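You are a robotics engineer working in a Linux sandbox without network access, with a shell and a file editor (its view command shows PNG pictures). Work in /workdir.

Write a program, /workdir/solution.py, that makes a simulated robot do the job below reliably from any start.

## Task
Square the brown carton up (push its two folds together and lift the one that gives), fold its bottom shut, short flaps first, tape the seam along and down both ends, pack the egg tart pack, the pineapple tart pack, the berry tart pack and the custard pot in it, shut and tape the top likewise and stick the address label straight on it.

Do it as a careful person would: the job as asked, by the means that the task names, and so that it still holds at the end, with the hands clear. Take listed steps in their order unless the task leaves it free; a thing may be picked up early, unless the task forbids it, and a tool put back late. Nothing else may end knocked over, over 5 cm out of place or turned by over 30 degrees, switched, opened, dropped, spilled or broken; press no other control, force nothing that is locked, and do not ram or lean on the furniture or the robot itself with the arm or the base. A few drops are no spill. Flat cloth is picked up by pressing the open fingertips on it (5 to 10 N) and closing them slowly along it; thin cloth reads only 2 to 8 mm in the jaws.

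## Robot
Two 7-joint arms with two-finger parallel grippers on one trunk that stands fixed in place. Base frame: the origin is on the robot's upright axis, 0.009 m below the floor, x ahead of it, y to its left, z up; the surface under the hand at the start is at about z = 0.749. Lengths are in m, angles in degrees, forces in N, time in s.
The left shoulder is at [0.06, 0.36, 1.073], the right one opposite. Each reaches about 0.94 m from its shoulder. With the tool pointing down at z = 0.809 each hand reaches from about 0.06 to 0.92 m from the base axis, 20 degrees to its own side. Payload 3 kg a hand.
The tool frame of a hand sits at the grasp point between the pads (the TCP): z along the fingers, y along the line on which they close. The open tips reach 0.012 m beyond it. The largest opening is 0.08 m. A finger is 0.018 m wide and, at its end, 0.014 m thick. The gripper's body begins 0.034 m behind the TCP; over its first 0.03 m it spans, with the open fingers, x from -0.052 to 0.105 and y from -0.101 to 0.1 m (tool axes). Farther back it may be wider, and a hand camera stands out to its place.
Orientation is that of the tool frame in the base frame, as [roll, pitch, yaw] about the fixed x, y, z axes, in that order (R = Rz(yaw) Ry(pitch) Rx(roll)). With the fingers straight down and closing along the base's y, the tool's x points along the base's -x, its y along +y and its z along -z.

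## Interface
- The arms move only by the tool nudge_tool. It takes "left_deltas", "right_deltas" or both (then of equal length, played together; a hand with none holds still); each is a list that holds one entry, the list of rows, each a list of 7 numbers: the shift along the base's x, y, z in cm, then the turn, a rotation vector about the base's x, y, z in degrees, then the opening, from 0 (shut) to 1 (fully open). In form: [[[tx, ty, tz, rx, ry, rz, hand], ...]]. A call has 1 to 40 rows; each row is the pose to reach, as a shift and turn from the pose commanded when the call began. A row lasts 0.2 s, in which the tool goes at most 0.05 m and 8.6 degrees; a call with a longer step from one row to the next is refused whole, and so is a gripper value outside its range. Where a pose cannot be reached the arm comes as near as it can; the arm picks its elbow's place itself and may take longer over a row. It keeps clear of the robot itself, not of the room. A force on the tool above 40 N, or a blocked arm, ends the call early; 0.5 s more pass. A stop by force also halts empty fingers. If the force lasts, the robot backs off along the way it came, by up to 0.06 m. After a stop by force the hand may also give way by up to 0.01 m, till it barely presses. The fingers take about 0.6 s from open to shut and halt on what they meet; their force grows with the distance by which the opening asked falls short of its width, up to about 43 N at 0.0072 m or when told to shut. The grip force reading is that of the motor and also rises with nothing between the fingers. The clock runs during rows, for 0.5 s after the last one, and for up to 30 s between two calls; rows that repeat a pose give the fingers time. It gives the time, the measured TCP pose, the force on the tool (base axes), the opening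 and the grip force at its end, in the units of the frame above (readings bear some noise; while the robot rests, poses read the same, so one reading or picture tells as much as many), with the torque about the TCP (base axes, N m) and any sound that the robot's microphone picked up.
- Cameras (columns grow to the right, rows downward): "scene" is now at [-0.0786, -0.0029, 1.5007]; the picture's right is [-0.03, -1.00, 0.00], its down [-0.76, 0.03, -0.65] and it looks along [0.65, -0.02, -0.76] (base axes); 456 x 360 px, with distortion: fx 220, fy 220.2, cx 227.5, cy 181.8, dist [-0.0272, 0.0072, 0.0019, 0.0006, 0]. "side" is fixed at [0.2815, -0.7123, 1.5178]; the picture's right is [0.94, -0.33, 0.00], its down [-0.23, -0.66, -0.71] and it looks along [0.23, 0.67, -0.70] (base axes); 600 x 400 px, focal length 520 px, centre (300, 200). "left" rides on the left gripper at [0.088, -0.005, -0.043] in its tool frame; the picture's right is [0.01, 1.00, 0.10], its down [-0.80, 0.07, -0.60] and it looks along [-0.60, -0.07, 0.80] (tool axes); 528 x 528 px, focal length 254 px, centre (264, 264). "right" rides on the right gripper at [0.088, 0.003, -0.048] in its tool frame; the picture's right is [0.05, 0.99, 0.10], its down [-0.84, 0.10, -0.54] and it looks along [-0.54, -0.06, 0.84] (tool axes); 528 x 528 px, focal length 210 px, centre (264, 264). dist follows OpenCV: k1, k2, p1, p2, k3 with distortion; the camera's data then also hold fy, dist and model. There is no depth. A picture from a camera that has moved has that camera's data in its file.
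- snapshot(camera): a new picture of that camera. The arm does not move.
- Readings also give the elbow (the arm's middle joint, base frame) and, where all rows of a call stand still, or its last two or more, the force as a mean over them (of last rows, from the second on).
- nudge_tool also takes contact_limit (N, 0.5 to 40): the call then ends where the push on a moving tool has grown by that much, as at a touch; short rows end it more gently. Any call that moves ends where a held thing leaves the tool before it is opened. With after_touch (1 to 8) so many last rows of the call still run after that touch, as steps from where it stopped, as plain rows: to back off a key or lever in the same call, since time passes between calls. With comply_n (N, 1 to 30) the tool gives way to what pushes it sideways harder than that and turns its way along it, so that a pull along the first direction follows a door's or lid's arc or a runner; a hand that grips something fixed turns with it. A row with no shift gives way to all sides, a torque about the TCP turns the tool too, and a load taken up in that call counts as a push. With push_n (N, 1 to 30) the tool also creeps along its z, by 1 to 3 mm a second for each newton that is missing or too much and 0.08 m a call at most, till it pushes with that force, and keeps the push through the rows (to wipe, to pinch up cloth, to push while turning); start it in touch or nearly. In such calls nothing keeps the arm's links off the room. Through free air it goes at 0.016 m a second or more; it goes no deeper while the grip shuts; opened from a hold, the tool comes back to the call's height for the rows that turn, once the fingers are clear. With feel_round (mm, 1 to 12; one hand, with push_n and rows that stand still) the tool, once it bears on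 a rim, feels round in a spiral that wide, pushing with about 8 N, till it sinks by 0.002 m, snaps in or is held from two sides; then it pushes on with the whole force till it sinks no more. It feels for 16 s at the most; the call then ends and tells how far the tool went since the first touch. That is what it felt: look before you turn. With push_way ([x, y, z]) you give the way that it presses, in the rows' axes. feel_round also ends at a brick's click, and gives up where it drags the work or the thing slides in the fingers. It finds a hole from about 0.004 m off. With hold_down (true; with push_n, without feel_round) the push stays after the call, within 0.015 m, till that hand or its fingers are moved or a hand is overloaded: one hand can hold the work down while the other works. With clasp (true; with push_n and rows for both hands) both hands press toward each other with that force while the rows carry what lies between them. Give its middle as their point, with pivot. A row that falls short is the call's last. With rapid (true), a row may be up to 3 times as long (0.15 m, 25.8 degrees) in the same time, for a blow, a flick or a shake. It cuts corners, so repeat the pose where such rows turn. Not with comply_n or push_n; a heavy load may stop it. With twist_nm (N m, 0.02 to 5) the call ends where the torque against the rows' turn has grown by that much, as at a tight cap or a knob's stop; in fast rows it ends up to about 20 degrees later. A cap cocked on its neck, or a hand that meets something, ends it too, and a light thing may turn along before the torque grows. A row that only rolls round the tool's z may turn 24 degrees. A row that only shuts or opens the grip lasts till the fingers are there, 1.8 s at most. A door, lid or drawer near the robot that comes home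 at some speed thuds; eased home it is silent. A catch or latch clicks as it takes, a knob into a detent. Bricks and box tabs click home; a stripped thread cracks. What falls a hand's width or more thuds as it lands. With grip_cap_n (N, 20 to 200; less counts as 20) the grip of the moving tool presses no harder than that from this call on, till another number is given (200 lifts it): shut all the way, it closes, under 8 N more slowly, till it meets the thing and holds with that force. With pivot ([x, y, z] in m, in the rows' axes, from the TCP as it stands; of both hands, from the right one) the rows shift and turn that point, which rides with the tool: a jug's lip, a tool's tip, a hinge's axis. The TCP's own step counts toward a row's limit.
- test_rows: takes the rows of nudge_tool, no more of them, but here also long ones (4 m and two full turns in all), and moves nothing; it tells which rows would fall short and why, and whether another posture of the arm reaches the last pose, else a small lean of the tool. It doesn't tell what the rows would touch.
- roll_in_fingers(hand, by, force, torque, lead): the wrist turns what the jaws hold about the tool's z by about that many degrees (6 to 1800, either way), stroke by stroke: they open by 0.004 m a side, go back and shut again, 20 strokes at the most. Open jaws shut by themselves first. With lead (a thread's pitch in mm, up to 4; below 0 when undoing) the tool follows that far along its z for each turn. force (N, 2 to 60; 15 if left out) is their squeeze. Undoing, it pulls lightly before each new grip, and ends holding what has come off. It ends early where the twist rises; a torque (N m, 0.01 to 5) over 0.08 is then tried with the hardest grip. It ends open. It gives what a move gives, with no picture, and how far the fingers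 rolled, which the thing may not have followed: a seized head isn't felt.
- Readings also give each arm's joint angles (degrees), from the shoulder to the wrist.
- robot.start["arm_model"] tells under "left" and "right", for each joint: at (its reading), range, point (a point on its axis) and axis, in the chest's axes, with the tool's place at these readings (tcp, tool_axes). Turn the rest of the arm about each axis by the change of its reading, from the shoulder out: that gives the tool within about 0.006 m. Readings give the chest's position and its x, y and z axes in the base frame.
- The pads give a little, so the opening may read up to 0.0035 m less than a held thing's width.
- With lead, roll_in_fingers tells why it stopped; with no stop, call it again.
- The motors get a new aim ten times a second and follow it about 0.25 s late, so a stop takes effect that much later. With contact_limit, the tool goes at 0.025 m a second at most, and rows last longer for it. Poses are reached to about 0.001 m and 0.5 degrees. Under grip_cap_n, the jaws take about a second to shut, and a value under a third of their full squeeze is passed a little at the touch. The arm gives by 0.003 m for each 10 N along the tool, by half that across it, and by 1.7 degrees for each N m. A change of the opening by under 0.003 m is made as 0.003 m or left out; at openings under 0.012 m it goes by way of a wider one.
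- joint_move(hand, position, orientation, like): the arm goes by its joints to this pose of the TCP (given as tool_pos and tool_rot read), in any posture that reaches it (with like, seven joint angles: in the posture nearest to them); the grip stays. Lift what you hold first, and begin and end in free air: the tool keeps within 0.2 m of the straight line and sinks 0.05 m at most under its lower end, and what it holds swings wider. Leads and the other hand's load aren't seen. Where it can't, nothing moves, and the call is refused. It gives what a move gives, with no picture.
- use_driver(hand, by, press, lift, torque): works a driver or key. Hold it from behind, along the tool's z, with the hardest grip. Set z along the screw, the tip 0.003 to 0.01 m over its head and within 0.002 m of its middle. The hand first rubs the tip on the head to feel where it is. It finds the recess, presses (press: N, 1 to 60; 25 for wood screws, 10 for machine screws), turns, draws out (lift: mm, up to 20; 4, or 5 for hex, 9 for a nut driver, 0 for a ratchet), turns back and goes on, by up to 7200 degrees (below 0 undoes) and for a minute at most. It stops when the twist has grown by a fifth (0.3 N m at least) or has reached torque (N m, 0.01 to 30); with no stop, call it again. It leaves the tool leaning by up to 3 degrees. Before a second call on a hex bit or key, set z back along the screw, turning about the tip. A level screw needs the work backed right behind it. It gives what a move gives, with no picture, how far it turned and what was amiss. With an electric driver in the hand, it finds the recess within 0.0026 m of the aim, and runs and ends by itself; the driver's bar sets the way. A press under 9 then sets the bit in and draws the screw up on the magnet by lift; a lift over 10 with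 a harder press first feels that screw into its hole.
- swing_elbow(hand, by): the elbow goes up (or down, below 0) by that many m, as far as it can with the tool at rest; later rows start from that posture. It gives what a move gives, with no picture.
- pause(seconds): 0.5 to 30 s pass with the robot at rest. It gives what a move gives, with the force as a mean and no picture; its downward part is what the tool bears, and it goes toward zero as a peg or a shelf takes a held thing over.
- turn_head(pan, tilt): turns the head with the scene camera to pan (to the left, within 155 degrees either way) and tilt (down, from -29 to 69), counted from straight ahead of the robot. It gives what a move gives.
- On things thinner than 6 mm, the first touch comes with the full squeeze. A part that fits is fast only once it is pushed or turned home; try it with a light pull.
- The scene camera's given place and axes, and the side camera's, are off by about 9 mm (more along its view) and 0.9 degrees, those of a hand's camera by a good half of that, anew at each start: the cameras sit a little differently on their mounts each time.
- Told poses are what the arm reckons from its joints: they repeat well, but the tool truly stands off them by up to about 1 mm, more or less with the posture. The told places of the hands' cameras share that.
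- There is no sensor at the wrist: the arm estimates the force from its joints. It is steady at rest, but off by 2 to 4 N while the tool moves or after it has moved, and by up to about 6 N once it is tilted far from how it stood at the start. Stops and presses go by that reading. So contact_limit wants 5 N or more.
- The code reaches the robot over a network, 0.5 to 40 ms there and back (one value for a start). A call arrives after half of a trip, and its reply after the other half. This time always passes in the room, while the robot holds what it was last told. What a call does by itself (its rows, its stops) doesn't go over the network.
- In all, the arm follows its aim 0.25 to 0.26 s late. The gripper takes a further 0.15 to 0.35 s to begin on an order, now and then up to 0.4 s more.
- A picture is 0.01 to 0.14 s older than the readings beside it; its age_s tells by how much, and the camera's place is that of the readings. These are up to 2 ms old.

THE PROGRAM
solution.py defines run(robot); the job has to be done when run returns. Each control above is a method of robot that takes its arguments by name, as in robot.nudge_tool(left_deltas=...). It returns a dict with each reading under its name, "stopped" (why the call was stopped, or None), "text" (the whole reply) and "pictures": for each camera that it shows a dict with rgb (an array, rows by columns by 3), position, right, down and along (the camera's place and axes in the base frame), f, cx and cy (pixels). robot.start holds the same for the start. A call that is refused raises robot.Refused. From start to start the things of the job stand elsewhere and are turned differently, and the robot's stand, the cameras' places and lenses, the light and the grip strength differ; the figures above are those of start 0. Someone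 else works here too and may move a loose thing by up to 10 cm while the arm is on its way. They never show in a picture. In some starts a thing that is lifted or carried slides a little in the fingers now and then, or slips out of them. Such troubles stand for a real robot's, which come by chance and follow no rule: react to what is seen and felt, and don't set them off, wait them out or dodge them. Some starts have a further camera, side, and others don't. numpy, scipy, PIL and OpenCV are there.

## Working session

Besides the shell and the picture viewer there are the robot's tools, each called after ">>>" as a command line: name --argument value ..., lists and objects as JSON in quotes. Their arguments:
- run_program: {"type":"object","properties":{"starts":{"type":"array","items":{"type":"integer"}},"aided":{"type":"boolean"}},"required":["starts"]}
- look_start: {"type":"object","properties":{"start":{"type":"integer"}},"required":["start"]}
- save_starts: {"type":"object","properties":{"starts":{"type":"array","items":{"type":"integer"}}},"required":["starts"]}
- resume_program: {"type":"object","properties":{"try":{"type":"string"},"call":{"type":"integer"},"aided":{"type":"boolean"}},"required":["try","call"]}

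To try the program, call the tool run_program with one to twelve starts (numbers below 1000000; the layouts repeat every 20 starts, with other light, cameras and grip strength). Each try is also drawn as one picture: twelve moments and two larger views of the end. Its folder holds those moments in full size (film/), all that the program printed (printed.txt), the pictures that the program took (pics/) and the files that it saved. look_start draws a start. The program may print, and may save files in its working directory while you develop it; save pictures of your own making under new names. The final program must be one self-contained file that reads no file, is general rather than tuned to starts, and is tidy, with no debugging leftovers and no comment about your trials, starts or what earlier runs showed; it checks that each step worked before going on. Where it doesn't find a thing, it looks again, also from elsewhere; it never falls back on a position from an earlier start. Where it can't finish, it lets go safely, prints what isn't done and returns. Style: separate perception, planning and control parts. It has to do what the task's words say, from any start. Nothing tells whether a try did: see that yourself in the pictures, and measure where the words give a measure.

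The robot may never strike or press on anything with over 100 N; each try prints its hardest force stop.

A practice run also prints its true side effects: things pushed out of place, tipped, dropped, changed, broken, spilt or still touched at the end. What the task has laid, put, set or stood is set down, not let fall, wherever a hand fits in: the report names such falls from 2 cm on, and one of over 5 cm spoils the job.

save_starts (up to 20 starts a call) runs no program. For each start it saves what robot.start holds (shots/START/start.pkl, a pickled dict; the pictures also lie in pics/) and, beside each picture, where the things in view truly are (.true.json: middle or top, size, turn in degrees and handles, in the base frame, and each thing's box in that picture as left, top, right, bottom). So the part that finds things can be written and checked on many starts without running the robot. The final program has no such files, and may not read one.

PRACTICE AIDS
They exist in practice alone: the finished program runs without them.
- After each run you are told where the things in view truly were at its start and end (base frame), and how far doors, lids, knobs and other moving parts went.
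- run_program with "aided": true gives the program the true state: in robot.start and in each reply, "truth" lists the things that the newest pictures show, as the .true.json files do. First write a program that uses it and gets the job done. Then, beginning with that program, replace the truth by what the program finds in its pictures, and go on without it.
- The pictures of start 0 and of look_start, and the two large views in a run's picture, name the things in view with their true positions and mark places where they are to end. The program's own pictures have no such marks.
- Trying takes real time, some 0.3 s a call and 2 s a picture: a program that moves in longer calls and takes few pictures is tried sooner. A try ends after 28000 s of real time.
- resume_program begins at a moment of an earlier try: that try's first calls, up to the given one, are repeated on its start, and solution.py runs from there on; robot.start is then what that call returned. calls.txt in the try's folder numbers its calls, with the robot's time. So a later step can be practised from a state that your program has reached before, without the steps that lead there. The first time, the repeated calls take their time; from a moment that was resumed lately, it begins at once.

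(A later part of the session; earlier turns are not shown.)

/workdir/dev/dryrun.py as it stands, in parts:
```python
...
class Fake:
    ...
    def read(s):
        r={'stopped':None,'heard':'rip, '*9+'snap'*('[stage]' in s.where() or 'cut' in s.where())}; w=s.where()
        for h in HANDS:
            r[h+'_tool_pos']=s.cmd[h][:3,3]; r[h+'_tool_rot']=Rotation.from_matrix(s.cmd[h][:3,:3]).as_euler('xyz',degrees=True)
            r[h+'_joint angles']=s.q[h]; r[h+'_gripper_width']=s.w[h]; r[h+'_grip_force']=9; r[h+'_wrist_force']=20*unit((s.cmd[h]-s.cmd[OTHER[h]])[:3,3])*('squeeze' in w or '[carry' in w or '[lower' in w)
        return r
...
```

```bash
cd /workdir; ls; cd dev; timeout 570 ./dr 52 42 44 46 47 48 49 | sed 's/ [0-9]*s / /g; s/ t[0-9]* .*//'
```

```text
bak
dev
pics
runs
shots
solution.py
src
start0
v
087_start52 W[15. -0.] L[ 0. 30.]-64 T0,-64 |1 >tap |2 >ber >cus |6 >tap |16 >tap |19 >tap
080_start42 W[15. -0.] L[-15.  30.]-64 T0,-64 |1 >tap >ber |2 >cus |6 >tap |16 >tap |19 >tap
087_start44 W[ 15. -20.] L[ 0. 30.]-74 T0,-74 |1 >tap |2 >ber |3 >tap |6 >tap |7 >tap |16 >tap |19 >tap
084_start46 W[ 15. -20.] L[ 0. 30.]-64 T0,-64 |1 >tap >egg >cus |2 >ber |6 >tap |16 >tap |18 >tap |19 >tap
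084_start47 W[ 15. -20.] L[ 0. 30.]-64 T0,-64 |1 >tap >ber |2 >egg |6 >tap |16 >tap |19 >tap
087_start48 W[15. -0.] L[ 0. 10.]-74 T0,-74 |1 >tap |3 >tap |6 >tap |16 >tap |19 >tap
087_start49 W[ 15. -20.] L[-15.  30.]-64 T0,-64 |1 >tap |2 >egg >cus |6 >tap |16 >tap |18 >tap |19 >tap
```

```bash
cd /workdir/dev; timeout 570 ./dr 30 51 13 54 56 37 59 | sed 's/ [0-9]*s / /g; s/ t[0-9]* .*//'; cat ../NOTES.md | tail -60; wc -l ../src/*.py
```

```text
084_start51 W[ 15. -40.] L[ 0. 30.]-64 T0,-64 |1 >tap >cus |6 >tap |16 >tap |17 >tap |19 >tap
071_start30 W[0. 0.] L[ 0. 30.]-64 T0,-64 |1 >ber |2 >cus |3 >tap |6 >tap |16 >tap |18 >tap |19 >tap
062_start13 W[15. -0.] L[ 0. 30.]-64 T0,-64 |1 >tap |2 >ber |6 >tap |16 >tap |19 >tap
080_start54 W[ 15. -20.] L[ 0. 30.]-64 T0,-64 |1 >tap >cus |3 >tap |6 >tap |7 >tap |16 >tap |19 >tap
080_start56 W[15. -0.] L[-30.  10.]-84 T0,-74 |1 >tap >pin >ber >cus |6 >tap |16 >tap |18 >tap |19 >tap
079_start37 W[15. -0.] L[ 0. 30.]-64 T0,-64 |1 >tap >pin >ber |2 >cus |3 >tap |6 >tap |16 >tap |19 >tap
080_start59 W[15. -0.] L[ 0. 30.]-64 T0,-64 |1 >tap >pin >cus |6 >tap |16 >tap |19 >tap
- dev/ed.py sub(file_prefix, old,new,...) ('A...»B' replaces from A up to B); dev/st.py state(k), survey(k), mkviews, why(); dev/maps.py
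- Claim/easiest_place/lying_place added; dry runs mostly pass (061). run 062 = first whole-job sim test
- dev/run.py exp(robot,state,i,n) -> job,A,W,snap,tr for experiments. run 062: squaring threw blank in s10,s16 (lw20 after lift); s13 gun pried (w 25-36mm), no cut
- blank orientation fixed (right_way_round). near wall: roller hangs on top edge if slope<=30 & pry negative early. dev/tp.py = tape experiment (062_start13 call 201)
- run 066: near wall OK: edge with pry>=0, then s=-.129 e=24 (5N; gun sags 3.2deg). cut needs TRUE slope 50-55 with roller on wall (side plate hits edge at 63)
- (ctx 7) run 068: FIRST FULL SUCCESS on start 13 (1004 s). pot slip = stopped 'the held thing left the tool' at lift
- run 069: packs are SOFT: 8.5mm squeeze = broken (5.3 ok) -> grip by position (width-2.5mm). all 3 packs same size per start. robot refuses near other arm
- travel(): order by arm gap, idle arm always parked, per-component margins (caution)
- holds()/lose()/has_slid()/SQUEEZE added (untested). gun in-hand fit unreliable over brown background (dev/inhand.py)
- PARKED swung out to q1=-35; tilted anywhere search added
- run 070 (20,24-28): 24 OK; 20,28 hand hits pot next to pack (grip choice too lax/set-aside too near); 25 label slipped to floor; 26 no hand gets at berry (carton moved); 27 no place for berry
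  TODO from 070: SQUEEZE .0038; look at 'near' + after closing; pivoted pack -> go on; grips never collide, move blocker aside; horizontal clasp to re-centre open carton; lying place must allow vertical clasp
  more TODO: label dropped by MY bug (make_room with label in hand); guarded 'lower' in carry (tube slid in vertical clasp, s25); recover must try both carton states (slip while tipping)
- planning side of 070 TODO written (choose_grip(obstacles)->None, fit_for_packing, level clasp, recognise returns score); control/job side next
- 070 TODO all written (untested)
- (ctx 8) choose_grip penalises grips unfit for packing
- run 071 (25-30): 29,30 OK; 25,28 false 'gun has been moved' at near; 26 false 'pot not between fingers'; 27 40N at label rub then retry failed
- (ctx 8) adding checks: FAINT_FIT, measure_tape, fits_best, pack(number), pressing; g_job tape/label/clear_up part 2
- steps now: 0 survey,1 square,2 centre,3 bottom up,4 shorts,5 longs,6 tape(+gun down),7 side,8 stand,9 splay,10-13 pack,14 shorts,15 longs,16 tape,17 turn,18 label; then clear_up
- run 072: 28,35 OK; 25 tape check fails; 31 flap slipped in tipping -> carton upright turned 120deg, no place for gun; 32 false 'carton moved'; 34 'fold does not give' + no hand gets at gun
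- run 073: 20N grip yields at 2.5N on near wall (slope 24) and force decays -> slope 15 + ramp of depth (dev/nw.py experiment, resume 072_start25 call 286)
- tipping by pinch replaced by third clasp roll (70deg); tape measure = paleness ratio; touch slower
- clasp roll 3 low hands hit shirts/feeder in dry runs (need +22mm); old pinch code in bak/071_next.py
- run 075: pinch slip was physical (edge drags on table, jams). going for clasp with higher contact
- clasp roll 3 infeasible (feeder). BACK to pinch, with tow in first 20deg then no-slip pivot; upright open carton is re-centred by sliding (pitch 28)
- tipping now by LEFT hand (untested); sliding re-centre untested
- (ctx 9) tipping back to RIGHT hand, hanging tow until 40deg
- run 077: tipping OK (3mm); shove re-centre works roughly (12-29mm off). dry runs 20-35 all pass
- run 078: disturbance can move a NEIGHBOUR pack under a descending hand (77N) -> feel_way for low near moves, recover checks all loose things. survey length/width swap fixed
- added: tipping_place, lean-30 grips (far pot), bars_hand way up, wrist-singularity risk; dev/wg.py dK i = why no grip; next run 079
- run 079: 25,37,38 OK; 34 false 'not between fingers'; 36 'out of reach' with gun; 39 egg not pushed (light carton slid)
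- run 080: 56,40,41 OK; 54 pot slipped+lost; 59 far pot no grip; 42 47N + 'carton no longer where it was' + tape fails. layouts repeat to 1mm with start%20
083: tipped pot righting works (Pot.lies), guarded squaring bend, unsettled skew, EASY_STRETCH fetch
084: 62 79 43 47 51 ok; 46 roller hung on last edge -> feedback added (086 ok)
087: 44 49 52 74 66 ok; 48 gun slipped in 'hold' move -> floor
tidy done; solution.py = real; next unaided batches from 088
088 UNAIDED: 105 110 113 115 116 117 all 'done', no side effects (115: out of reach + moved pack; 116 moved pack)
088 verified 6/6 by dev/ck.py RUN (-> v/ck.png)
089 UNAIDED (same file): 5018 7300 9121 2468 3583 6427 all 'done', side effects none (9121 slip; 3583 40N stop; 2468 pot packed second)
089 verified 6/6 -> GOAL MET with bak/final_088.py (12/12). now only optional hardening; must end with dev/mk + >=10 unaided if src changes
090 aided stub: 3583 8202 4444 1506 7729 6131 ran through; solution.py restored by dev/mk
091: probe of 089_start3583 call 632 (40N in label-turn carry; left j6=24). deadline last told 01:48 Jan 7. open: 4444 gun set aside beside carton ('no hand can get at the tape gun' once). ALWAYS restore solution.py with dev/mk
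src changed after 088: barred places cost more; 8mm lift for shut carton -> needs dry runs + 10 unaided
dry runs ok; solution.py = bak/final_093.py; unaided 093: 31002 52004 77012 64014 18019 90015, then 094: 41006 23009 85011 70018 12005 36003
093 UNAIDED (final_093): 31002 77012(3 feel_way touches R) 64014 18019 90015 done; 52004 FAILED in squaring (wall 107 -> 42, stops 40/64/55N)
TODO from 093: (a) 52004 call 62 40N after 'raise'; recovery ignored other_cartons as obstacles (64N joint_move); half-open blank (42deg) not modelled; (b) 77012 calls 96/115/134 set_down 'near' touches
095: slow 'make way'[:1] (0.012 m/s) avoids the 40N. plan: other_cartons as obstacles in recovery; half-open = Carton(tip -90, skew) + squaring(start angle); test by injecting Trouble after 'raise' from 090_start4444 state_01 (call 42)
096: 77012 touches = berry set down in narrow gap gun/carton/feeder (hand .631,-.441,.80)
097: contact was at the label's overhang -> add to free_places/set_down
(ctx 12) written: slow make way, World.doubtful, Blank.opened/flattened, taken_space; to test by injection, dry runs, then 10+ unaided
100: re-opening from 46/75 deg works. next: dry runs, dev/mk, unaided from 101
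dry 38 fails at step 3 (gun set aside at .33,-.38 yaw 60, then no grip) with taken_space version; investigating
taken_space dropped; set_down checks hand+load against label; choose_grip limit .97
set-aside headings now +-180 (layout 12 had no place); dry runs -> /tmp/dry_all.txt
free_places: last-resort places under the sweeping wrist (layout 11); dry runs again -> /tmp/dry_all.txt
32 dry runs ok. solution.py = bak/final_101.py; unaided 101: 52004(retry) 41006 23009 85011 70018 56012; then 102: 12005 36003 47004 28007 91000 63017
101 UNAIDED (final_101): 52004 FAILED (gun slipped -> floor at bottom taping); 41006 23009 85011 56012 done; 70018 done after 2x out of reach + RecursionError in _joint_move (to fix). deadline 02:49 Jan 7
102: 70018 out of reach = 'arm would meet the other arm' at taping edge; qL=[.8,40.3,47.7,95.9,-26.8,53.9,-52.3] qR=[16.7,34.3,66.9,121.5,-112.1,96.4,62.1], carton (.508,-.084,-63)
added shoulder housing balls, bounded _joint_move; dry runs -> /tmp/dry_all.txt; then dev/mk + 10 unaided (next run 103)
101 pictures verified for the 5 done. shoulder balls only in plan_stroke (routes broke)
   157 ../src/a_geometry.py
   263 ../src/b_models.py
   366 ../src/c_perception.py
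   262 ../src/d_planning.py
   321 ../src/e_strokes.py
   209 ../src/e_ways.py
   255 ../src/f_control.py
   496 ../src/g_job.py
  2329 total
```

```bash
cd /workdir; dev/mk; cp solution.py bak/final_103.py; python3 -c "import ast;ast.parse(open('solution.py').read())"; wc solution.py; diff bak/final_101.py solution.py
```

```text
unused run
unused local __getitem__ measure
2330 lines; over 130: []
  2329  13518 117505 solution.py
916a917,923
> def body_with_shoulder(hand, joints, tool_balls):
>     """The same with the housing of the second joint, which juts out on both sides of the column."""
>     centres, radii = body_balls(hand, joints, tool_balls)
>     jut = 0.09 * forward(hand, joints)[3][:, 1:2]
>     return np.concatenate([centres, SHOULDER[hand] + jut, SHOULDER[hand] - jut], 1), np.append(radii, (0.085, 0.085))
> 
> 
973c980
<         options[hand] = [(tracks[i, 0], costs[i], body_balls(hand, tracks[i], tool_balls[hand])) for i in picks]
---
>         options[hand] = [(tracks[i, 0], costs[i], body_with_shoulder(hand, tracks[i], tool_balls[hand])) for i in picks]
1693c1700,1701
<     def _joint_move(self, hand, joints):
---
>     def _joint_move(self, hand, joints, halvings=3):
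>         """Where the robot refuses the move, it is made in parts, and at last in straight lines."""
1700c1708
<             if abs(joints - self.joints()[hand]).max() < 20:
---
>             if not halvings or abs(joints - self.joints()[hand]).max() < 20:
1702,1703c1710,1711
<             self._joint_move(hand, (joints + self.joints()[hand]) / 2)
<             return self._joint_move(hand, joints)
---
>             self._joint_move(hand, (joints + self.joints()[hand]) / 2, halvings - 1)
>             return self._joint_move(hand, joints, halvings - 1)
```

>>> run_program --starts '[12005,36003,47004,28007,91000,63017]'

```text
start 12005: the program ran to its end; ended at 1267 s after 787 calls; force stops 0; side effects: none; picture: runs/103_start12005/film.png
truly, at the start (base frame, m): brown carton middle [0.459, 0.139, 0.751], turned -86.0 degrees; egg tart pack middle [0.433, 0.339, 0.767], turned 92.0 degrees; brown carton inside top [0.414, 0.136, 0.832], turned -86.0 degrees; pineapple tart pack middle [0.327, 0.371, 0.767], turned 104.0 degrees; berry tart pack middle [0.519, 0.355, 0.767], turned -72.0 degrees; custard pot middle [0.637, 0.301, 0.777], turned 56.0 degrees; address label middle [0.76, -0.189, 0.824], turned -86.0 degrees; folded white t-shirt middle [0.452, 0.61, 0.798], turned -86.0 degrees; folded white t-shirt middle [0.462, 0.618, 0.778], turned -84.0 degrees; brown carton back top flap middle [0.562, -0.013, 0.76], turned to 0.0 degrees (shut 90.0, open 0.0); brown carton back wall middle [0.471, -0.02, 0.76], turned to 178.0 degrees (shut 90.0, open 0.0); folded white t-shirt middle [0.459, 0.609, 0.758], turned -87.0 degrees; brown carton right top flap middle [0.561, -0.054, 0.753], turned to -0.0 degrees (shut 90.0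, open 0.0); brown carton right wall middle [0.474, -0.061, 0.753], turned to 2.0 degrees (shut 90.0, open 0.0); brown carton front top flap middle [0.55, 0.146, 0.751], turned to 0.0 degrees (shut 90.0, open 0.0); brown carton back bottom flap middle [0.38, -0.027, 0.76], turned to 0.0 degrees (shut 90.0, open 0.0)
truly, at the end (base frame, m): brown carton middle [0.592, 0.064, 0.801], turned -23.0 degrees; egg tart pack middle [0.488, 0.022, 0.774], turned -112.0 degrees; brown carton inside top [0.56, -0.011, 0.757], turned -23.0 degrees; pineapple tart pack middle [0.644, -0.045, 0.774], turned 66.0 degrees; berry tart pack middle [0.563, -0.01, 0.771], turned 66.0 degrees; custard pot middle [0.558, -0.014, 0.816], turned -14.0 degrees; address label middle [0.545, -0.049, 0.854], turned -113.0 degrees; folded white t-shirt middle [0.452, 0.61, 0.798], turned -86.0 degrees; folded white t-shirt middle [0.462, 0.618, 0.778], turned -84.0 degrees
truly, parts that move: brown carton back top flap turns from 90 (shut) to 0 (open) degrees: 0 at the start, -87.1 to 90.2 on the way, 90.1 at the end; brown carton back wall turns from 90 (shut) to 0 (open) degrees: 178 at the start, 45 to 178 on the way, 90.5 at the end; brown carton right top flap turns from 90 (shut) to 0 (open) degrees: -0 at the start, -0.1 to 117.6 on the way, 89.8 at the end; brown carton right wall turns from 90 (shut) to 0 (open) degrees: 2 at the start, 2 to 135 on the way, 89.5 at the end; brown carton front top flap turns from 90 (shut) to 0 (open) degrees: 0 at the start, -86.6 to 90.1 on the way, 90.1 at the end; brown carton back bottom flap turns from 90 (shut) to 0 (open) degrees: 0 at the start, 0 to 90.3 on the way, 90 at the end; brown carton left top flap turns from 90 (shut) to 0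 (open) degrees: 0 at the start, 0 to 117.3 on the way, 89.8 at the end; brown carton left wall turns from 90 (shut) to 0 (open) degrees: 2 at the start, 2 to 135 on the way, 89.5 at the end
Trouble: the egg tart pack has been moved.
Trouble: a move was cut short (stopped in row 5 (right hand): the held thing left the tool; the commanded pose is now the measured one).
The job is done.

start 36003: the program ran to its end; ended at 1167 s after 686 calls; force stops 0; side effects: none; picture: runs/103_start36003/film.png
truly, at the start (base frame, m): brown carton middle [0.554, -0.062, 0.74], turned -131.0 degrees; egg tart pack middle [0.592, 0.18, 0.754], turned -102.0 degrees; brown carton inside top [0.521, -0.033, 0.822], turned -131.0 degrees; pineapple tart pack middle [0.514, 0.212, 0.754], turned -107.0 degrees; berry tart pack middle [0.407, 0.103, 0.754], turned -74.0 degrees; custard pot middle [0.684, 0.147, 0.765], turned 175.0 degrees; address label middle [0.806, -0.39, 0.814], turned -107.0 degrees; brown carton back top flap middle [0.518, -0.243, 0.75], turned to 0.0 degrees (shut 90.0, open 0.0); brown carton front top flap middle [0.623, -0.122, 0.74], turned to 0.0 degrees (shut 90.0, open 0.0); brown carton left top flap middle [0.646, -0.089, 0.747], turned to 0.0 degrees (shut 90.0, open 0.0); brown carton back wall middle [0.449, -0.183, 0.75], turned to 178.0 degrees (shut 90.0, open 0.0); red tape gun middle [0.557, -0.411, 0.767], turned 47.0 degrees; brown carton left bottom flap middle [0.515, 0.026, 0.747], turned to 0.0 degrees (shut 90.0, open 0.0); brown carton left wall middle [0.581, -0.032, 0.747], turned to 2.0 degrees (shut 90.0, open 0.0); folded white t-shirt middle [0.587, 0.44, 0.787], turned -96.0 degrees; brown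 carton front bottom flap middle [0.485, -0.002, 0.74], turned to 0.0 degrees (shut 90.0, open 0.0)
truly, at the end (base frame, m): brown carton middle [0.591, 0.023, 0.791], turned -23.0 degrees; egg tart pack middle [0.485, -0.018, 0.761], turned 71.0 degrees; brown carton inside top [0.559, -0.053, 0.746], turned -23.0 degrees; pineapple tart pack middle [0.639, -0.08, 0.762], turned -113.0 degrees; berry tart pack middle [0.563, -0.05, 0.758], turned 68.0 degrees; custard pot middle [0.563, -0.05, 0.801], turned -80.0 degrees; address label middle [0.543, -0.092, 0.843], turned -112.0 degrees
truly, parts that move: brown carton back top flap turns from 90 (shut) to 0 (open) degrees: 0 at the start, -88.8 to 90.3 on the way, 90.2 at the end; brown carton front top flap turns from 90 (shut) to 0 (open) degrees: 0 at the start, -87.5 to 90.3 on the way, 90.2 at the end; brown carton left top flap turns from 90 (shut) to 0 (open) degrees: 0 at the start, 0 to 119.3 on the way, 89.9 at the end; brown carton back wall turns from 90 (shut) to 0 (open) degrees: 178 at the start, 45 to 178 on the way, 90.6 at the end; brown carton left bottom flap turns from 90 (shut) to 0 (open) degrees: 0 at the start, 0 to 146.6 on the way, 89.7 at the end; brown carton left wall turns from 90 (shut) to 0 (open) degrees: 2 at the start, 2 to 135 on the way, 89.4 at the end; brown carton front bottom flap turns from 90 (shut) to 0 (open) degrees: 0 at the start, 0 to 90.3 on the way, 90 at the end; brown carton back bottom flap turns from 90 (shut) to 0 (open) degrees: 0 at the start, 0 to 90.3 on the way, 90 at the end
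The job is done.

start 47004: the program ran to its end; ended at 1378 s after 821 calls; force stops 0; side effects: none; picture: runs/103_start47004/film.png
truly, at the start (base frame, m): brown carton middle [0.45, 0.073, 0.744], turned -92.0 degrees; egg tart pack middle [0.281, 0.254, 0.759], turned 102.0 degrees; brown carton inside top [0.405, 0.074, 0.825], turned -92.0 degrees; pineapple tart pack middle [0.394, 0.292, 0.759], turned 51.0 degrees; berry tart pack middle [0.653, 0.063, 0.759], turned -141.0 degrees; custard pot middle [0.586, 0.25, 0.77], turned -138.0 degrees; address label middle [0.822, -0.248, 0.817], turned -107.0 degrees; brown carton back wall middle [0.445, -0.087, 0.753], turned to 178.0 degrees (shut 90.0, open 0.0); brown carton back top flap middle [0.536, -0.09, 0.753], turned to 0.0 degrees (shut 90.0, open 0.0); brown carton right wall middle [0.443, -0.127, 0.746], turned to 2.0 degrees (shut 90.0, open 0.0); brown carton right top flap middle [0.531, -0.13, 0.746], turned to -0.0 degrees (shut 90.0, open 0.0); brown carton back bottom flap middle [0.353, -0.084, 0.753], turned to 0.0 degrees (shut 90.0, open 0.0); brown carton right bottom flap middle [0.356, -0.124, 0.746], turned to -0.0 degrees (shut 90.0, open 0.0); brown carton front top flap middle [0.541, 0.07, 0.744], turned to 0.0 degrees (shut 90.0, open 0.0); folded white t-shirt middle [0.446, 0.533, 0.791], turned -87.0 degrees; brown carton left wall middle [0.451, 0.113, 0.75], turned to 2.0 degrees (shut 90.0, open 0.0)
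truly, at the end (base frame, m): brown carton middle [0.591, 0.024, 0.794], turned -23.0 degrees; egg tart pack middle [0.481, -0.017, 0.766], turned 72.0 degrees; brown carton inside top [0.56, -0.052, 0.75], turned -23.0 degrees; pineapple tart pack middle [0.639, -0.081, 0.766], turned 66.0 degrees; berry tart pack middle [0.561, -0.048, 0.763], turned -112.0 degrees; custard pot middle [0.558, -0.055, 0.808], turned 148.0 degrees; address label middle [0.544, -0.089, 0.847], turned -112.0 degrees; folded white t-shirt middle [0.446, 0.533, 0.791], turned -87.0 degrees; folded white t-shirt middle [0.456, 0.541, 0.771], turned -86.0 degrees
truly, parts that move: brown carton back wall turns from 90 (shut) to 0 (open) degrees: 178 at the start, 45 to 178 on the way, 90.4 at the end; brown carton back top flap turns from 90 (shut) to 0 (open) degrees: 0 at the start, -88.1 to 90.3 on the way, 90.2 at the end; brown carton right wall turns from 90 (shut) to 0 (open) degrees: 2 at the start, 2 to 135 on the way, 89.6 at the end; brown carton right top flap turns from 90 (shut) to 0 (open) degrees: -0 at the start, -0 to 118.3 on the way, 89.9 at the end; brown carton back bottom flap turns from 90 (shut) to 0 (open) degrees: 0 at the start, 0 to 90.3 on the way, 90 at the end; brown carton right bottom flap turns from 90 (shut) to 0 (open) degrees: -0 at the start, -0 to 146.9 on the way, 89.7 at the end; brown carton front top flap turns from 90 (shut) to 0 (open) degrees: 0 at the start, -87.7 to 90.3 on the way, 90.2 at the end; brown carton left wall turns from 90 (shut) to 0 (open) degrees: 2 at the start, 2 to 135 on the way, 89.6 at the end
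Trouble: a move was cut short (stopped in row 5 (left hand): the held thing left the tool; the commanded pose is now the measured one).
The job is done.

start 28007: the program ran to its end; ended at 1218 s after 749 calls; force stops 0; side effects: none; picture: runs/103_start28007/film.png
truly, at the start (base frame, m): brown carton middle [0.545, -0.084, 0.748], turned -93.0 degrees; egg tart pack middle [0.749, 0.047, 0.763], turned 93.0 degrees; brown carton inside top [0.5, -0.082, 0.83], turned -93.0 degrees; pineapple tart pack middle [0.452, 0.104, 0.763], turned -102.0 degrees; berry tart pack middle [0.573, 0.135, 0.763], turned 97.0 degrees; custard pot middle [0.815, -0.152, 0.776], turned -75.0 degrees; address label middle [0.814, -0.477, 0.821], turned -81.0 degrees; brown carton back wall middle [0.538, -0.243, 0.757], turned to 178.0 degrees (shut 90.0, open 0.0); brown carton back bottom flap middle [0.447, -0.239, 0.757], turned to 0.0 degrees (shut 90.0, open 0.0); brown carton back top flap middle [0.629, -0.248, 0.757], turned to 0.0 degrees (shut 90.0, open 0.0); red tape gun middle [0.538, -0.431, 0.775], turned -10.0 degrees; brown carton front bottom flap middle [0.454, -0.08, 0.748], turned to 0.0 degrees (shut 90.0, open 0.0); brown carton left wall middle [0.547, -0.044, 0.755], turned to 2.0 degrees (shut 90.0, open 0.0); folded white t-shirt middle [0.62, 0.379, 0.795], turned -94.0 degrees; brown carton front top flap middle [0.636, -0.088, 0.748], turned to 0.0 degrees (shut 90.0, open 0.0); brown carton left bottom flap middle [0.459, -0.04, 0.755], turned to 0.0 degrees (shut 90.0, open 0.0)
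truly, at the end (base frame, m): brown carton middle [0.589, 0.019, 0.799], turned -23.0 degrees; egg tart pack middle [0.478, -0.02, 0.77], turned 69.0 degrees; brown carton inside top [0.558, -0.056, 0.754], turned -23.0 degrees; pineapple tart pack middle [0.637, -0.086, 0.77], turned -114.0 degrees; berry tart pack middle [0.559, -0.055, 0.767], turned -114.0 degrees; custard pot middle [0.56, -0.052, 0.813], turned 83.0 degrees; address label middle [0.543, -0.093, 0.851], turned 68.0 degrees
truly, parts that move: brown carton back wall turns from 90 (shut) to 0 (open) degrees: 178 at the start, 45 to 178 on the way, 90.4 at the end; brown carton back bottom flap turns from 90 (shut) to 0 (open) degrees: 0 at the start, 0 to 90.3 on the way, 90 at the end; brown carton back top flap turns from 90 (shut) to 0 (open) degrees: 0 at the start, -87 to 90.3 on the way, 90.2 at the end; brown carton front bottom flap turns from 90 (shut) to 0 (open) degrees: 0 at the start, 0 to 90.3 on the way, 90 at the end; brown carton left wall turns from 90 (shut) to 0 (open) degrees: 2 at the start, 2 to 135 on the way, 89.6 at the end; brown carton front top flap turns from 90 (shut) to 0 (open) degrees: 0 at the start, -87.4 to 90.3 on the way, 90.2 at the end; brown carton left bottom flap turns from 90 (shut) to 0 (open) degrees: 0 at the start, 0 to 146.1 on the way, 89.7 at the end; brown carton left top flap turns from 90 (shut) to 0 (open) degrees: 0 at the start, 0 to 119.9 on the way, 89.9 at the end
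Trouble: the berry tart pack has been moved.
The job is done.

start 91000: the program ran to its end; ended at 1275 s after 767 calls; force stops 0; side effects: none; picture: runs/103_start91000/film.png
truly, at the start (base frame, m): egg tart pack middle [0.351, 0.189, 0.766], turned -105.0 degrees; brown carton inside top [0.394, -0.027, 0.832], turned -62.0 degrees; pineapple tart pack middle [0.645, 0.089, 0.766], turned -126.0 degrees; berry tart pack middle [0.508, 0.256, 0.766], turned -88.0 degrees; custard pot middle [0.601, 0.258, 0.777], turned -129.0 degrees; address label middle [0.776, -0.291, 0.824], turned -74.0 degrees; brown carton back wall middle [0.508, -0.148, 0.76], turned to 178.0 degrees (shut 90.0, open 0.0); brown carton back top flap middle [0.589, -0.106, 0.76], turned to 0.0 degrees (shut 90.0, open 0.0); red tape gun middle [0.548, -0.327, 0.778], turned -4.0 degrees; brown carton back bottom flap middle [0.427, -0.191, 0.76], turned to 0.0 degrees (shut 90.0, open 0.0); label feeder middle [0.801, -0.284, 0.786], turned -74.0 degrees; brown carton left top flap middle [0.493, 0.069, 0.757], turned to 0.0 degrees (shut 90.0, open 0.0); folded white t-shirt middle [0.449, 0.48, 0.798], turned -86.0 degrees; carton leaflet middle [0.85, 0.057, 0.881], turned -89.0 degrees; white t-shirt middle [0.779, 0.492, 0.794], its own corners (two of the hem, then the upper outer ends) [[0.88, 0.456, 0.75], [0.847, 0.472, 0.75], [0.873, 0.538, 0.779], [0.873, 0.524, 0.752]], the middle of its top edge [0.719, 0.509, 0.827], 12% lying open; brown carton front top flap middle [0.515, 0.036, 0.75], turned to 0.0 degrees (shut 90.0, open 0.0)
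truly, at the end (base frame, m): brown carton middle [0.59, 0.024, 0.801], turned -22.0 degrees; egg tart pack middle [0.479, -0.018, 0.773], turned -111.0 degrees; brown carton inside top [0.559, -0.052, 0.756], turned -22.0 degrees; pineapple tart pack middle [0.641, -0.079, 0.773], turned 66.0 degrees; berry tart pack middle [0.558, -0.053, 0.769], turned -113.0 degrees; custard pot middle [0.557, -0.053, 0.815], turned 167.0 degrees; address label middle [0.544, -0.089, 0.854], turned -112.0 degrees; folded white t-shirt middle [0.449, 0.48, 0.798], turned -86.0 degrees; folded white t-shirt middle [0.459, 0.489, 0.777], turned -85.0 degrees
truly, parts that move: brown carton back wall turns from 90 (shut) to 0 (open) degrees: 178 at the start, 45 to 178 on the way, 90.4 at the end; brown carton back top flap turns from 90 (shut) to 0 (open) degrees: 0 at the start, -86.8 to 90 on the way, 90 at the end; brown carton back bottom flap turns from 90 (shut) to 0 (open) degrees: 0 at the start, 0 to 90.3 on the way, 90 at the end; brown carton left top flap turns from 90 (shut) to 0 (open) degrees: 0 at the start, 0 to 116 on the way, 89.7 at the end; brown carton front top flap turns from 90 (shut) to 0 (open) degrees: 0 at the start, -85.2 to 90 on the way, 90 at the end; brown carton left wall turns from 90 (shut) to 0 (open) degrees: 2 at the start, 2 to 135 on the way, 89.6 at the end; brown carton left bottom flap turns from 90 (shut) to 0 (open) degrees: 0 at the start, 0 to 143.9 on the way, 89.7 at the end; brown carton front bottom flap turns from 90 (shut) to 0 (open) degrees: 0 at the start, 0 to 90.3 on the way, 90 at the end
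The job is done.

start 63017: the program ran to its end; ended at 1357 s after 792 calls; force stops 0; side effects: none; picture: runs/103_start63017/film.png
truly, at the start (base frame, m): brown carton middle [0.471, 0.002, 0.741], turned -83.0 degrees; egg tart pack middle [0.322, 0.223, 0.755], turned -81.0 degrees; brown carton inside top [0.426, -0.003, 0.822], turned -83.0 degrees; pineapple tart pack middle [0.504, 0.204, 0.755], turned 85.0 degrees; berry tart pack middle [0.423, 0.199, 0.755], turned 80.0 degrees; custard pot middle [0.656, 0.045, 0.769], turned -151.0 degrees; address label middle [0.859, -0.314, 0.814], turned -88.0 degrees; brown carton back top flap middle [0.58, -0.146, 0.75], turned to 0.0 degrees (shut 90.0, open 0.0); brown carton right top flap middle [0.581, -0.187, 0.743], turned to -0.0 degrees (shut 90.0, open 0.0); folded white t-shirt middle [0.482, 0.473, 0.788], turned -89.0 degrees; brown carton back wall middle [0.489, -0.157, 0.75], turned to 178.0 degrees (shut 90.0, open 0.0); brown carton right wall middle [0.494, -0.197, 0.743], turned to 2.0 degrees (shut 90.0, open 0.0); folded white t-shirt middle [0.493, 0.481, 0.768], turned -88.0 degrees; carton leaflet middle [0.865, -0.005, 0.872], turned -85.0 degrees; red tape gun middle [0.471, -0.373, 0.768], turned 3.0 degrees; folded white t-shirt middle [0.489, 0.471, 0.748], turned -91.0 degrees
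truly, at the end (base frame, m): brown carton middle [0.591, 0.025, 0.791], turned -22.0 degrees; egg tart pack middle [0.478, -0.019, 0.763], turned -106.0 degrees; brown carton inside top [0.56, -0.051, 0.747], turned -22.0 degrees; pineapple tart pack middle [0.633, -0.074, 0.763], turned -115.0 degrees; berry tart pack middle [0.564, -0.048, 0.759], turned 68.0 degrees; custard pot middle [0.564, -0.047, 0.806], turned -37.0 degrees; address label middle [0.546, -0.087, 0.844], turned -113.0 degrees; folded white t-shirt middle [0.482, 0.473, 0.788], turned -89.0 degrees
truly, parts that move: brown carton back top flap turns from 90 (shut) to 0 (open) degrees: 0 at the start, -88.8 to 90.3 on the way, 90.2 at the end; brown carton right top flap turns from 90 (shut) to 0 (open) degrees: -0 at the start, -0 to 120 on the way, 89.9 at the end; brown carton back wall turns from 90 (shut) to 0 (open) degrees: 178 at the start, 45 to 178 on the way, 90.6 at the end; brown carton right wall turns from 90 (shut) to 0 (open) degrees: 2 at the start, 2 to 135 on the way, 89.4 at the end; brown carton front top flap turns from 90 (shut) to 0 (open) degrees: 0 at the start, -86.4 to 90.3 on the way, 90.2 at the end; brown carton right bottom flap turns from 90 (shut) to 0 (open) degrees: -0 at the start, -0 to 145.9 on the way, 89.7 at the end; brown carton left top flap turns from 90 (shut) to 0 (open) degrees: 0 at the start, 0 to 118.8 on the way, 89.9 at the end; brown carton left wall turns from 90 (shut) to 0 (open) degrees: 2 at the start, 2 to 135 on the way, 89.4 at the end
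The job is done.
```

```bash
cd /workdir; cd dev; cat ck.py; python3 ck.py 103
```

```text
"""dev/ck.py RUN : one row per start: bottom tape (2), packed, top tape (2), label"""
import sys,glob,re,json,cv2,numpy as np
rows=[]
for d in sorted(glob.glob('/workdir/runs/%s_start*'%sys.argv[1])):
    if len(sys.argv)>2 and d.split('start')[1] not in sys.argv[2:]: continue
    P=sorted((int(re.search(r'(\d+)_(\w+)\.png',f.split('/')[-1])[1]),f) for f in glob.glob(d+'/pics/*.png'))
    G=[]
    for n,f in P:
        if G and n==G[-1][-1][0]+1: G[-1].append((n,f))
        else: G.append([(n,f)])
    cam=lambda g:''.join(f.split('_')[-1][0] for _,f in g)
    def crop(f,c,half):
        J=json.load(open(f[:-3]+'json')); p=np.array(c)-J['position']; z=p@J['along']; u=J['cx']+J['f']*(p@J['right'])/z; v=J['cy']+J['f']*(p@J['down'])/z; r=J['f']*half/z
        s=110/r; return cv2.warpAffine(cv2.imread(f),np.array([[s,0,110-s*u],[0,s,110-s*v]]),(220,220),flags=cv2.INTER_AREA)
    T=[i for i,g in enumerate(G) if cam(g)=='lr']
    tiles=[]
    # tape checks far apart in time are bottom and top
    bot=[i for i in T if i<T[0]+25][-1:] if T else []; top=[i for i in T if i>=T[0]+25][-1:] if T else []
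    for i in bot: tiles+=[crop(f,(.548,-.078,.89),.17) for _,f in G[i]]
    if top:
        first=[i for i in T if i>=T[0]+25][0]
        S=[i for i in range(bot[0],first) if len(G[i])==1 and all(len(G[j])>=2 for j in range(i+1,i+6))]
        if S: tiles.append(crop(G[S[-1]+1][0][1],(.548,-.078,.8),.16))
        tiles+=[crop(f,(.548,-.078,.81),.17) for _,f in G[top[0]]]
        L=[g for g in G[top[0]:] if cam(g) in('rls','lrs')]
        def score(f):
            J=json.load(open(f[:-3]+'json')); p=np.array((.545,-.085,.85))-J['position']; return p@J['along']/np.linalg.norm(p)
        L=[g for g in L if score(g[0][1])>.93] or L
        if L: tiles.append(crop(L[-1][0][1],(.56,-.045,.84),.16))
    tiles+=[np.zeros((220,220,3),np.uint8)]*(6-len(tiles))
    r=np.hstack(tiles); r=np.uint8(np.clip(r*1.35,0,255)); cv2.putText(r,d.split('start')[1],(3,16),0,.6,(0,255,255),2); rows.append(r)
cv2.imwrite('/workdir/v/ck.png',np.vstack(rows))
```

View /workdir/v/ck.png

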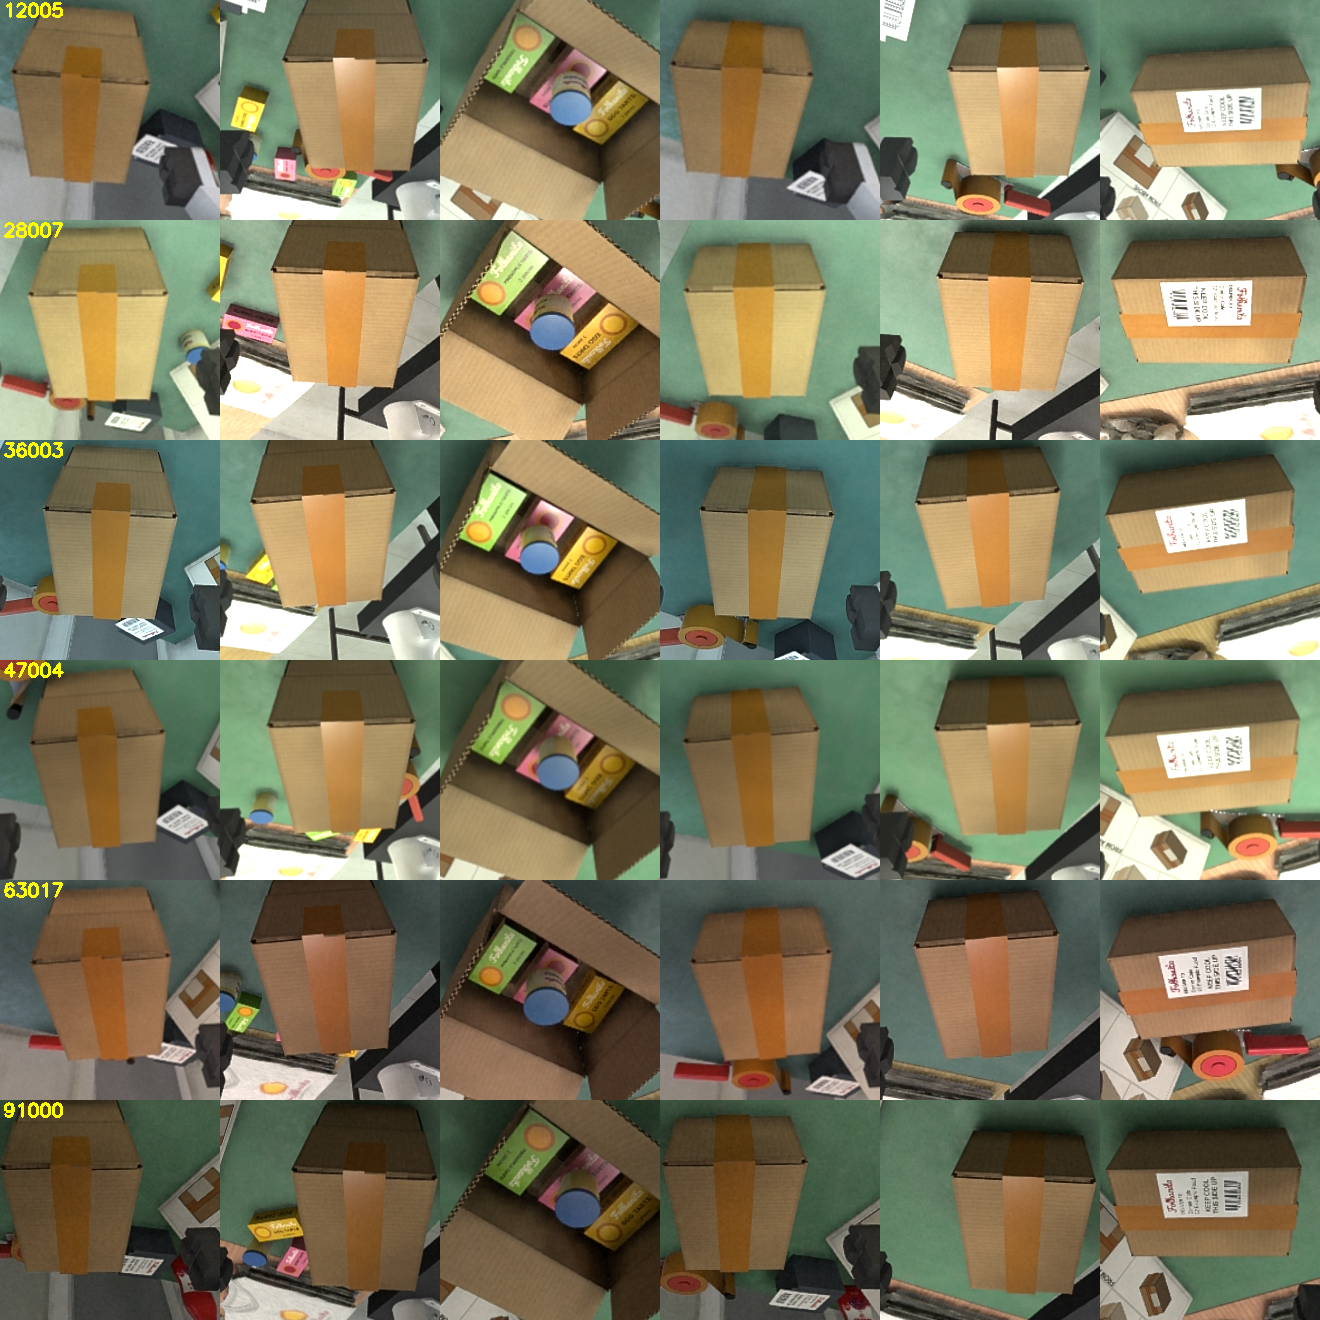

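```bash
cd /workdir; cd dev; cat rec.py; python3 rec.py ../runs/103_start12005 2>&1 | cut -c1-220 | head -60; python3 rec.py ../runs/103_start47004 2>&1 | cut -c1-220 | head -40; cmp ../solution.py ../bak/final_103.py && echo same
```

```text
"""dev/rec.py RUNDIR : calls around each recovery (1 s pause) in an unaided run"""
import sys,re
L=[l.split() for l in open('/workdir/runs/%s/calls.txt'%sys.argv[1])]
t=[float(l[1]) for l in L]
print('long pauses',[(L[i][0],round(t[i]-t[i-1])) for i in range(1,len(L)) if L[i][3]=='pause' and t[i]-t[i-1]>4])
for i in range(1,len(L)):
    if L[i][3]=='pause' and t[i]-t[i-1]<4 and L[i+1][3]!="snapshot":
        print(L[i][0],t[i],' '.join('%s%.1f'%(L[j][3][0],t[j]-t[j-1]) for j in range(i-14,i+8)))
long pauses [('136', 6), ('225', 8), ('247', 6), ('378', 6), ('583', 8), ('610', 6)]
73 132.5 n2.7 n1.7 n1.1 p1.0 s0.1 n1.5 j3.1 j1.2 j2.7 p1.0 s0.0 n3.8 p1.0 s0.0 p1.5 n1.7 j2.3 j2.3 j2.9 n1.3 p1.0 s0.0
446 746.9 j1.9 j1.5 j1.0 n1.3 p1.0 s0.0 n3.8 p1.0 s0.0 n2.8 p1.0 s0.0 n1.8 n1.5 p1.5 j2.2 j2.0 j3.0 n1.3 p1.1 s0.0 s0.0
long pauses [('87', 6), ('197', 8), ('220', 7), ('375', 6), ('620', 8), ('645', 7)]
518 865.9 s0.0 n2.0 j2.6 j1.7 p1.0 s0.1 n3.7 p1.1 s0.0 n2.8 p1.0 s0.0 n1.4 n1.6 p1.5 j1.6 j2.3 n1.4 p1.0 s0.0 s0.1 s0.0
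same
```

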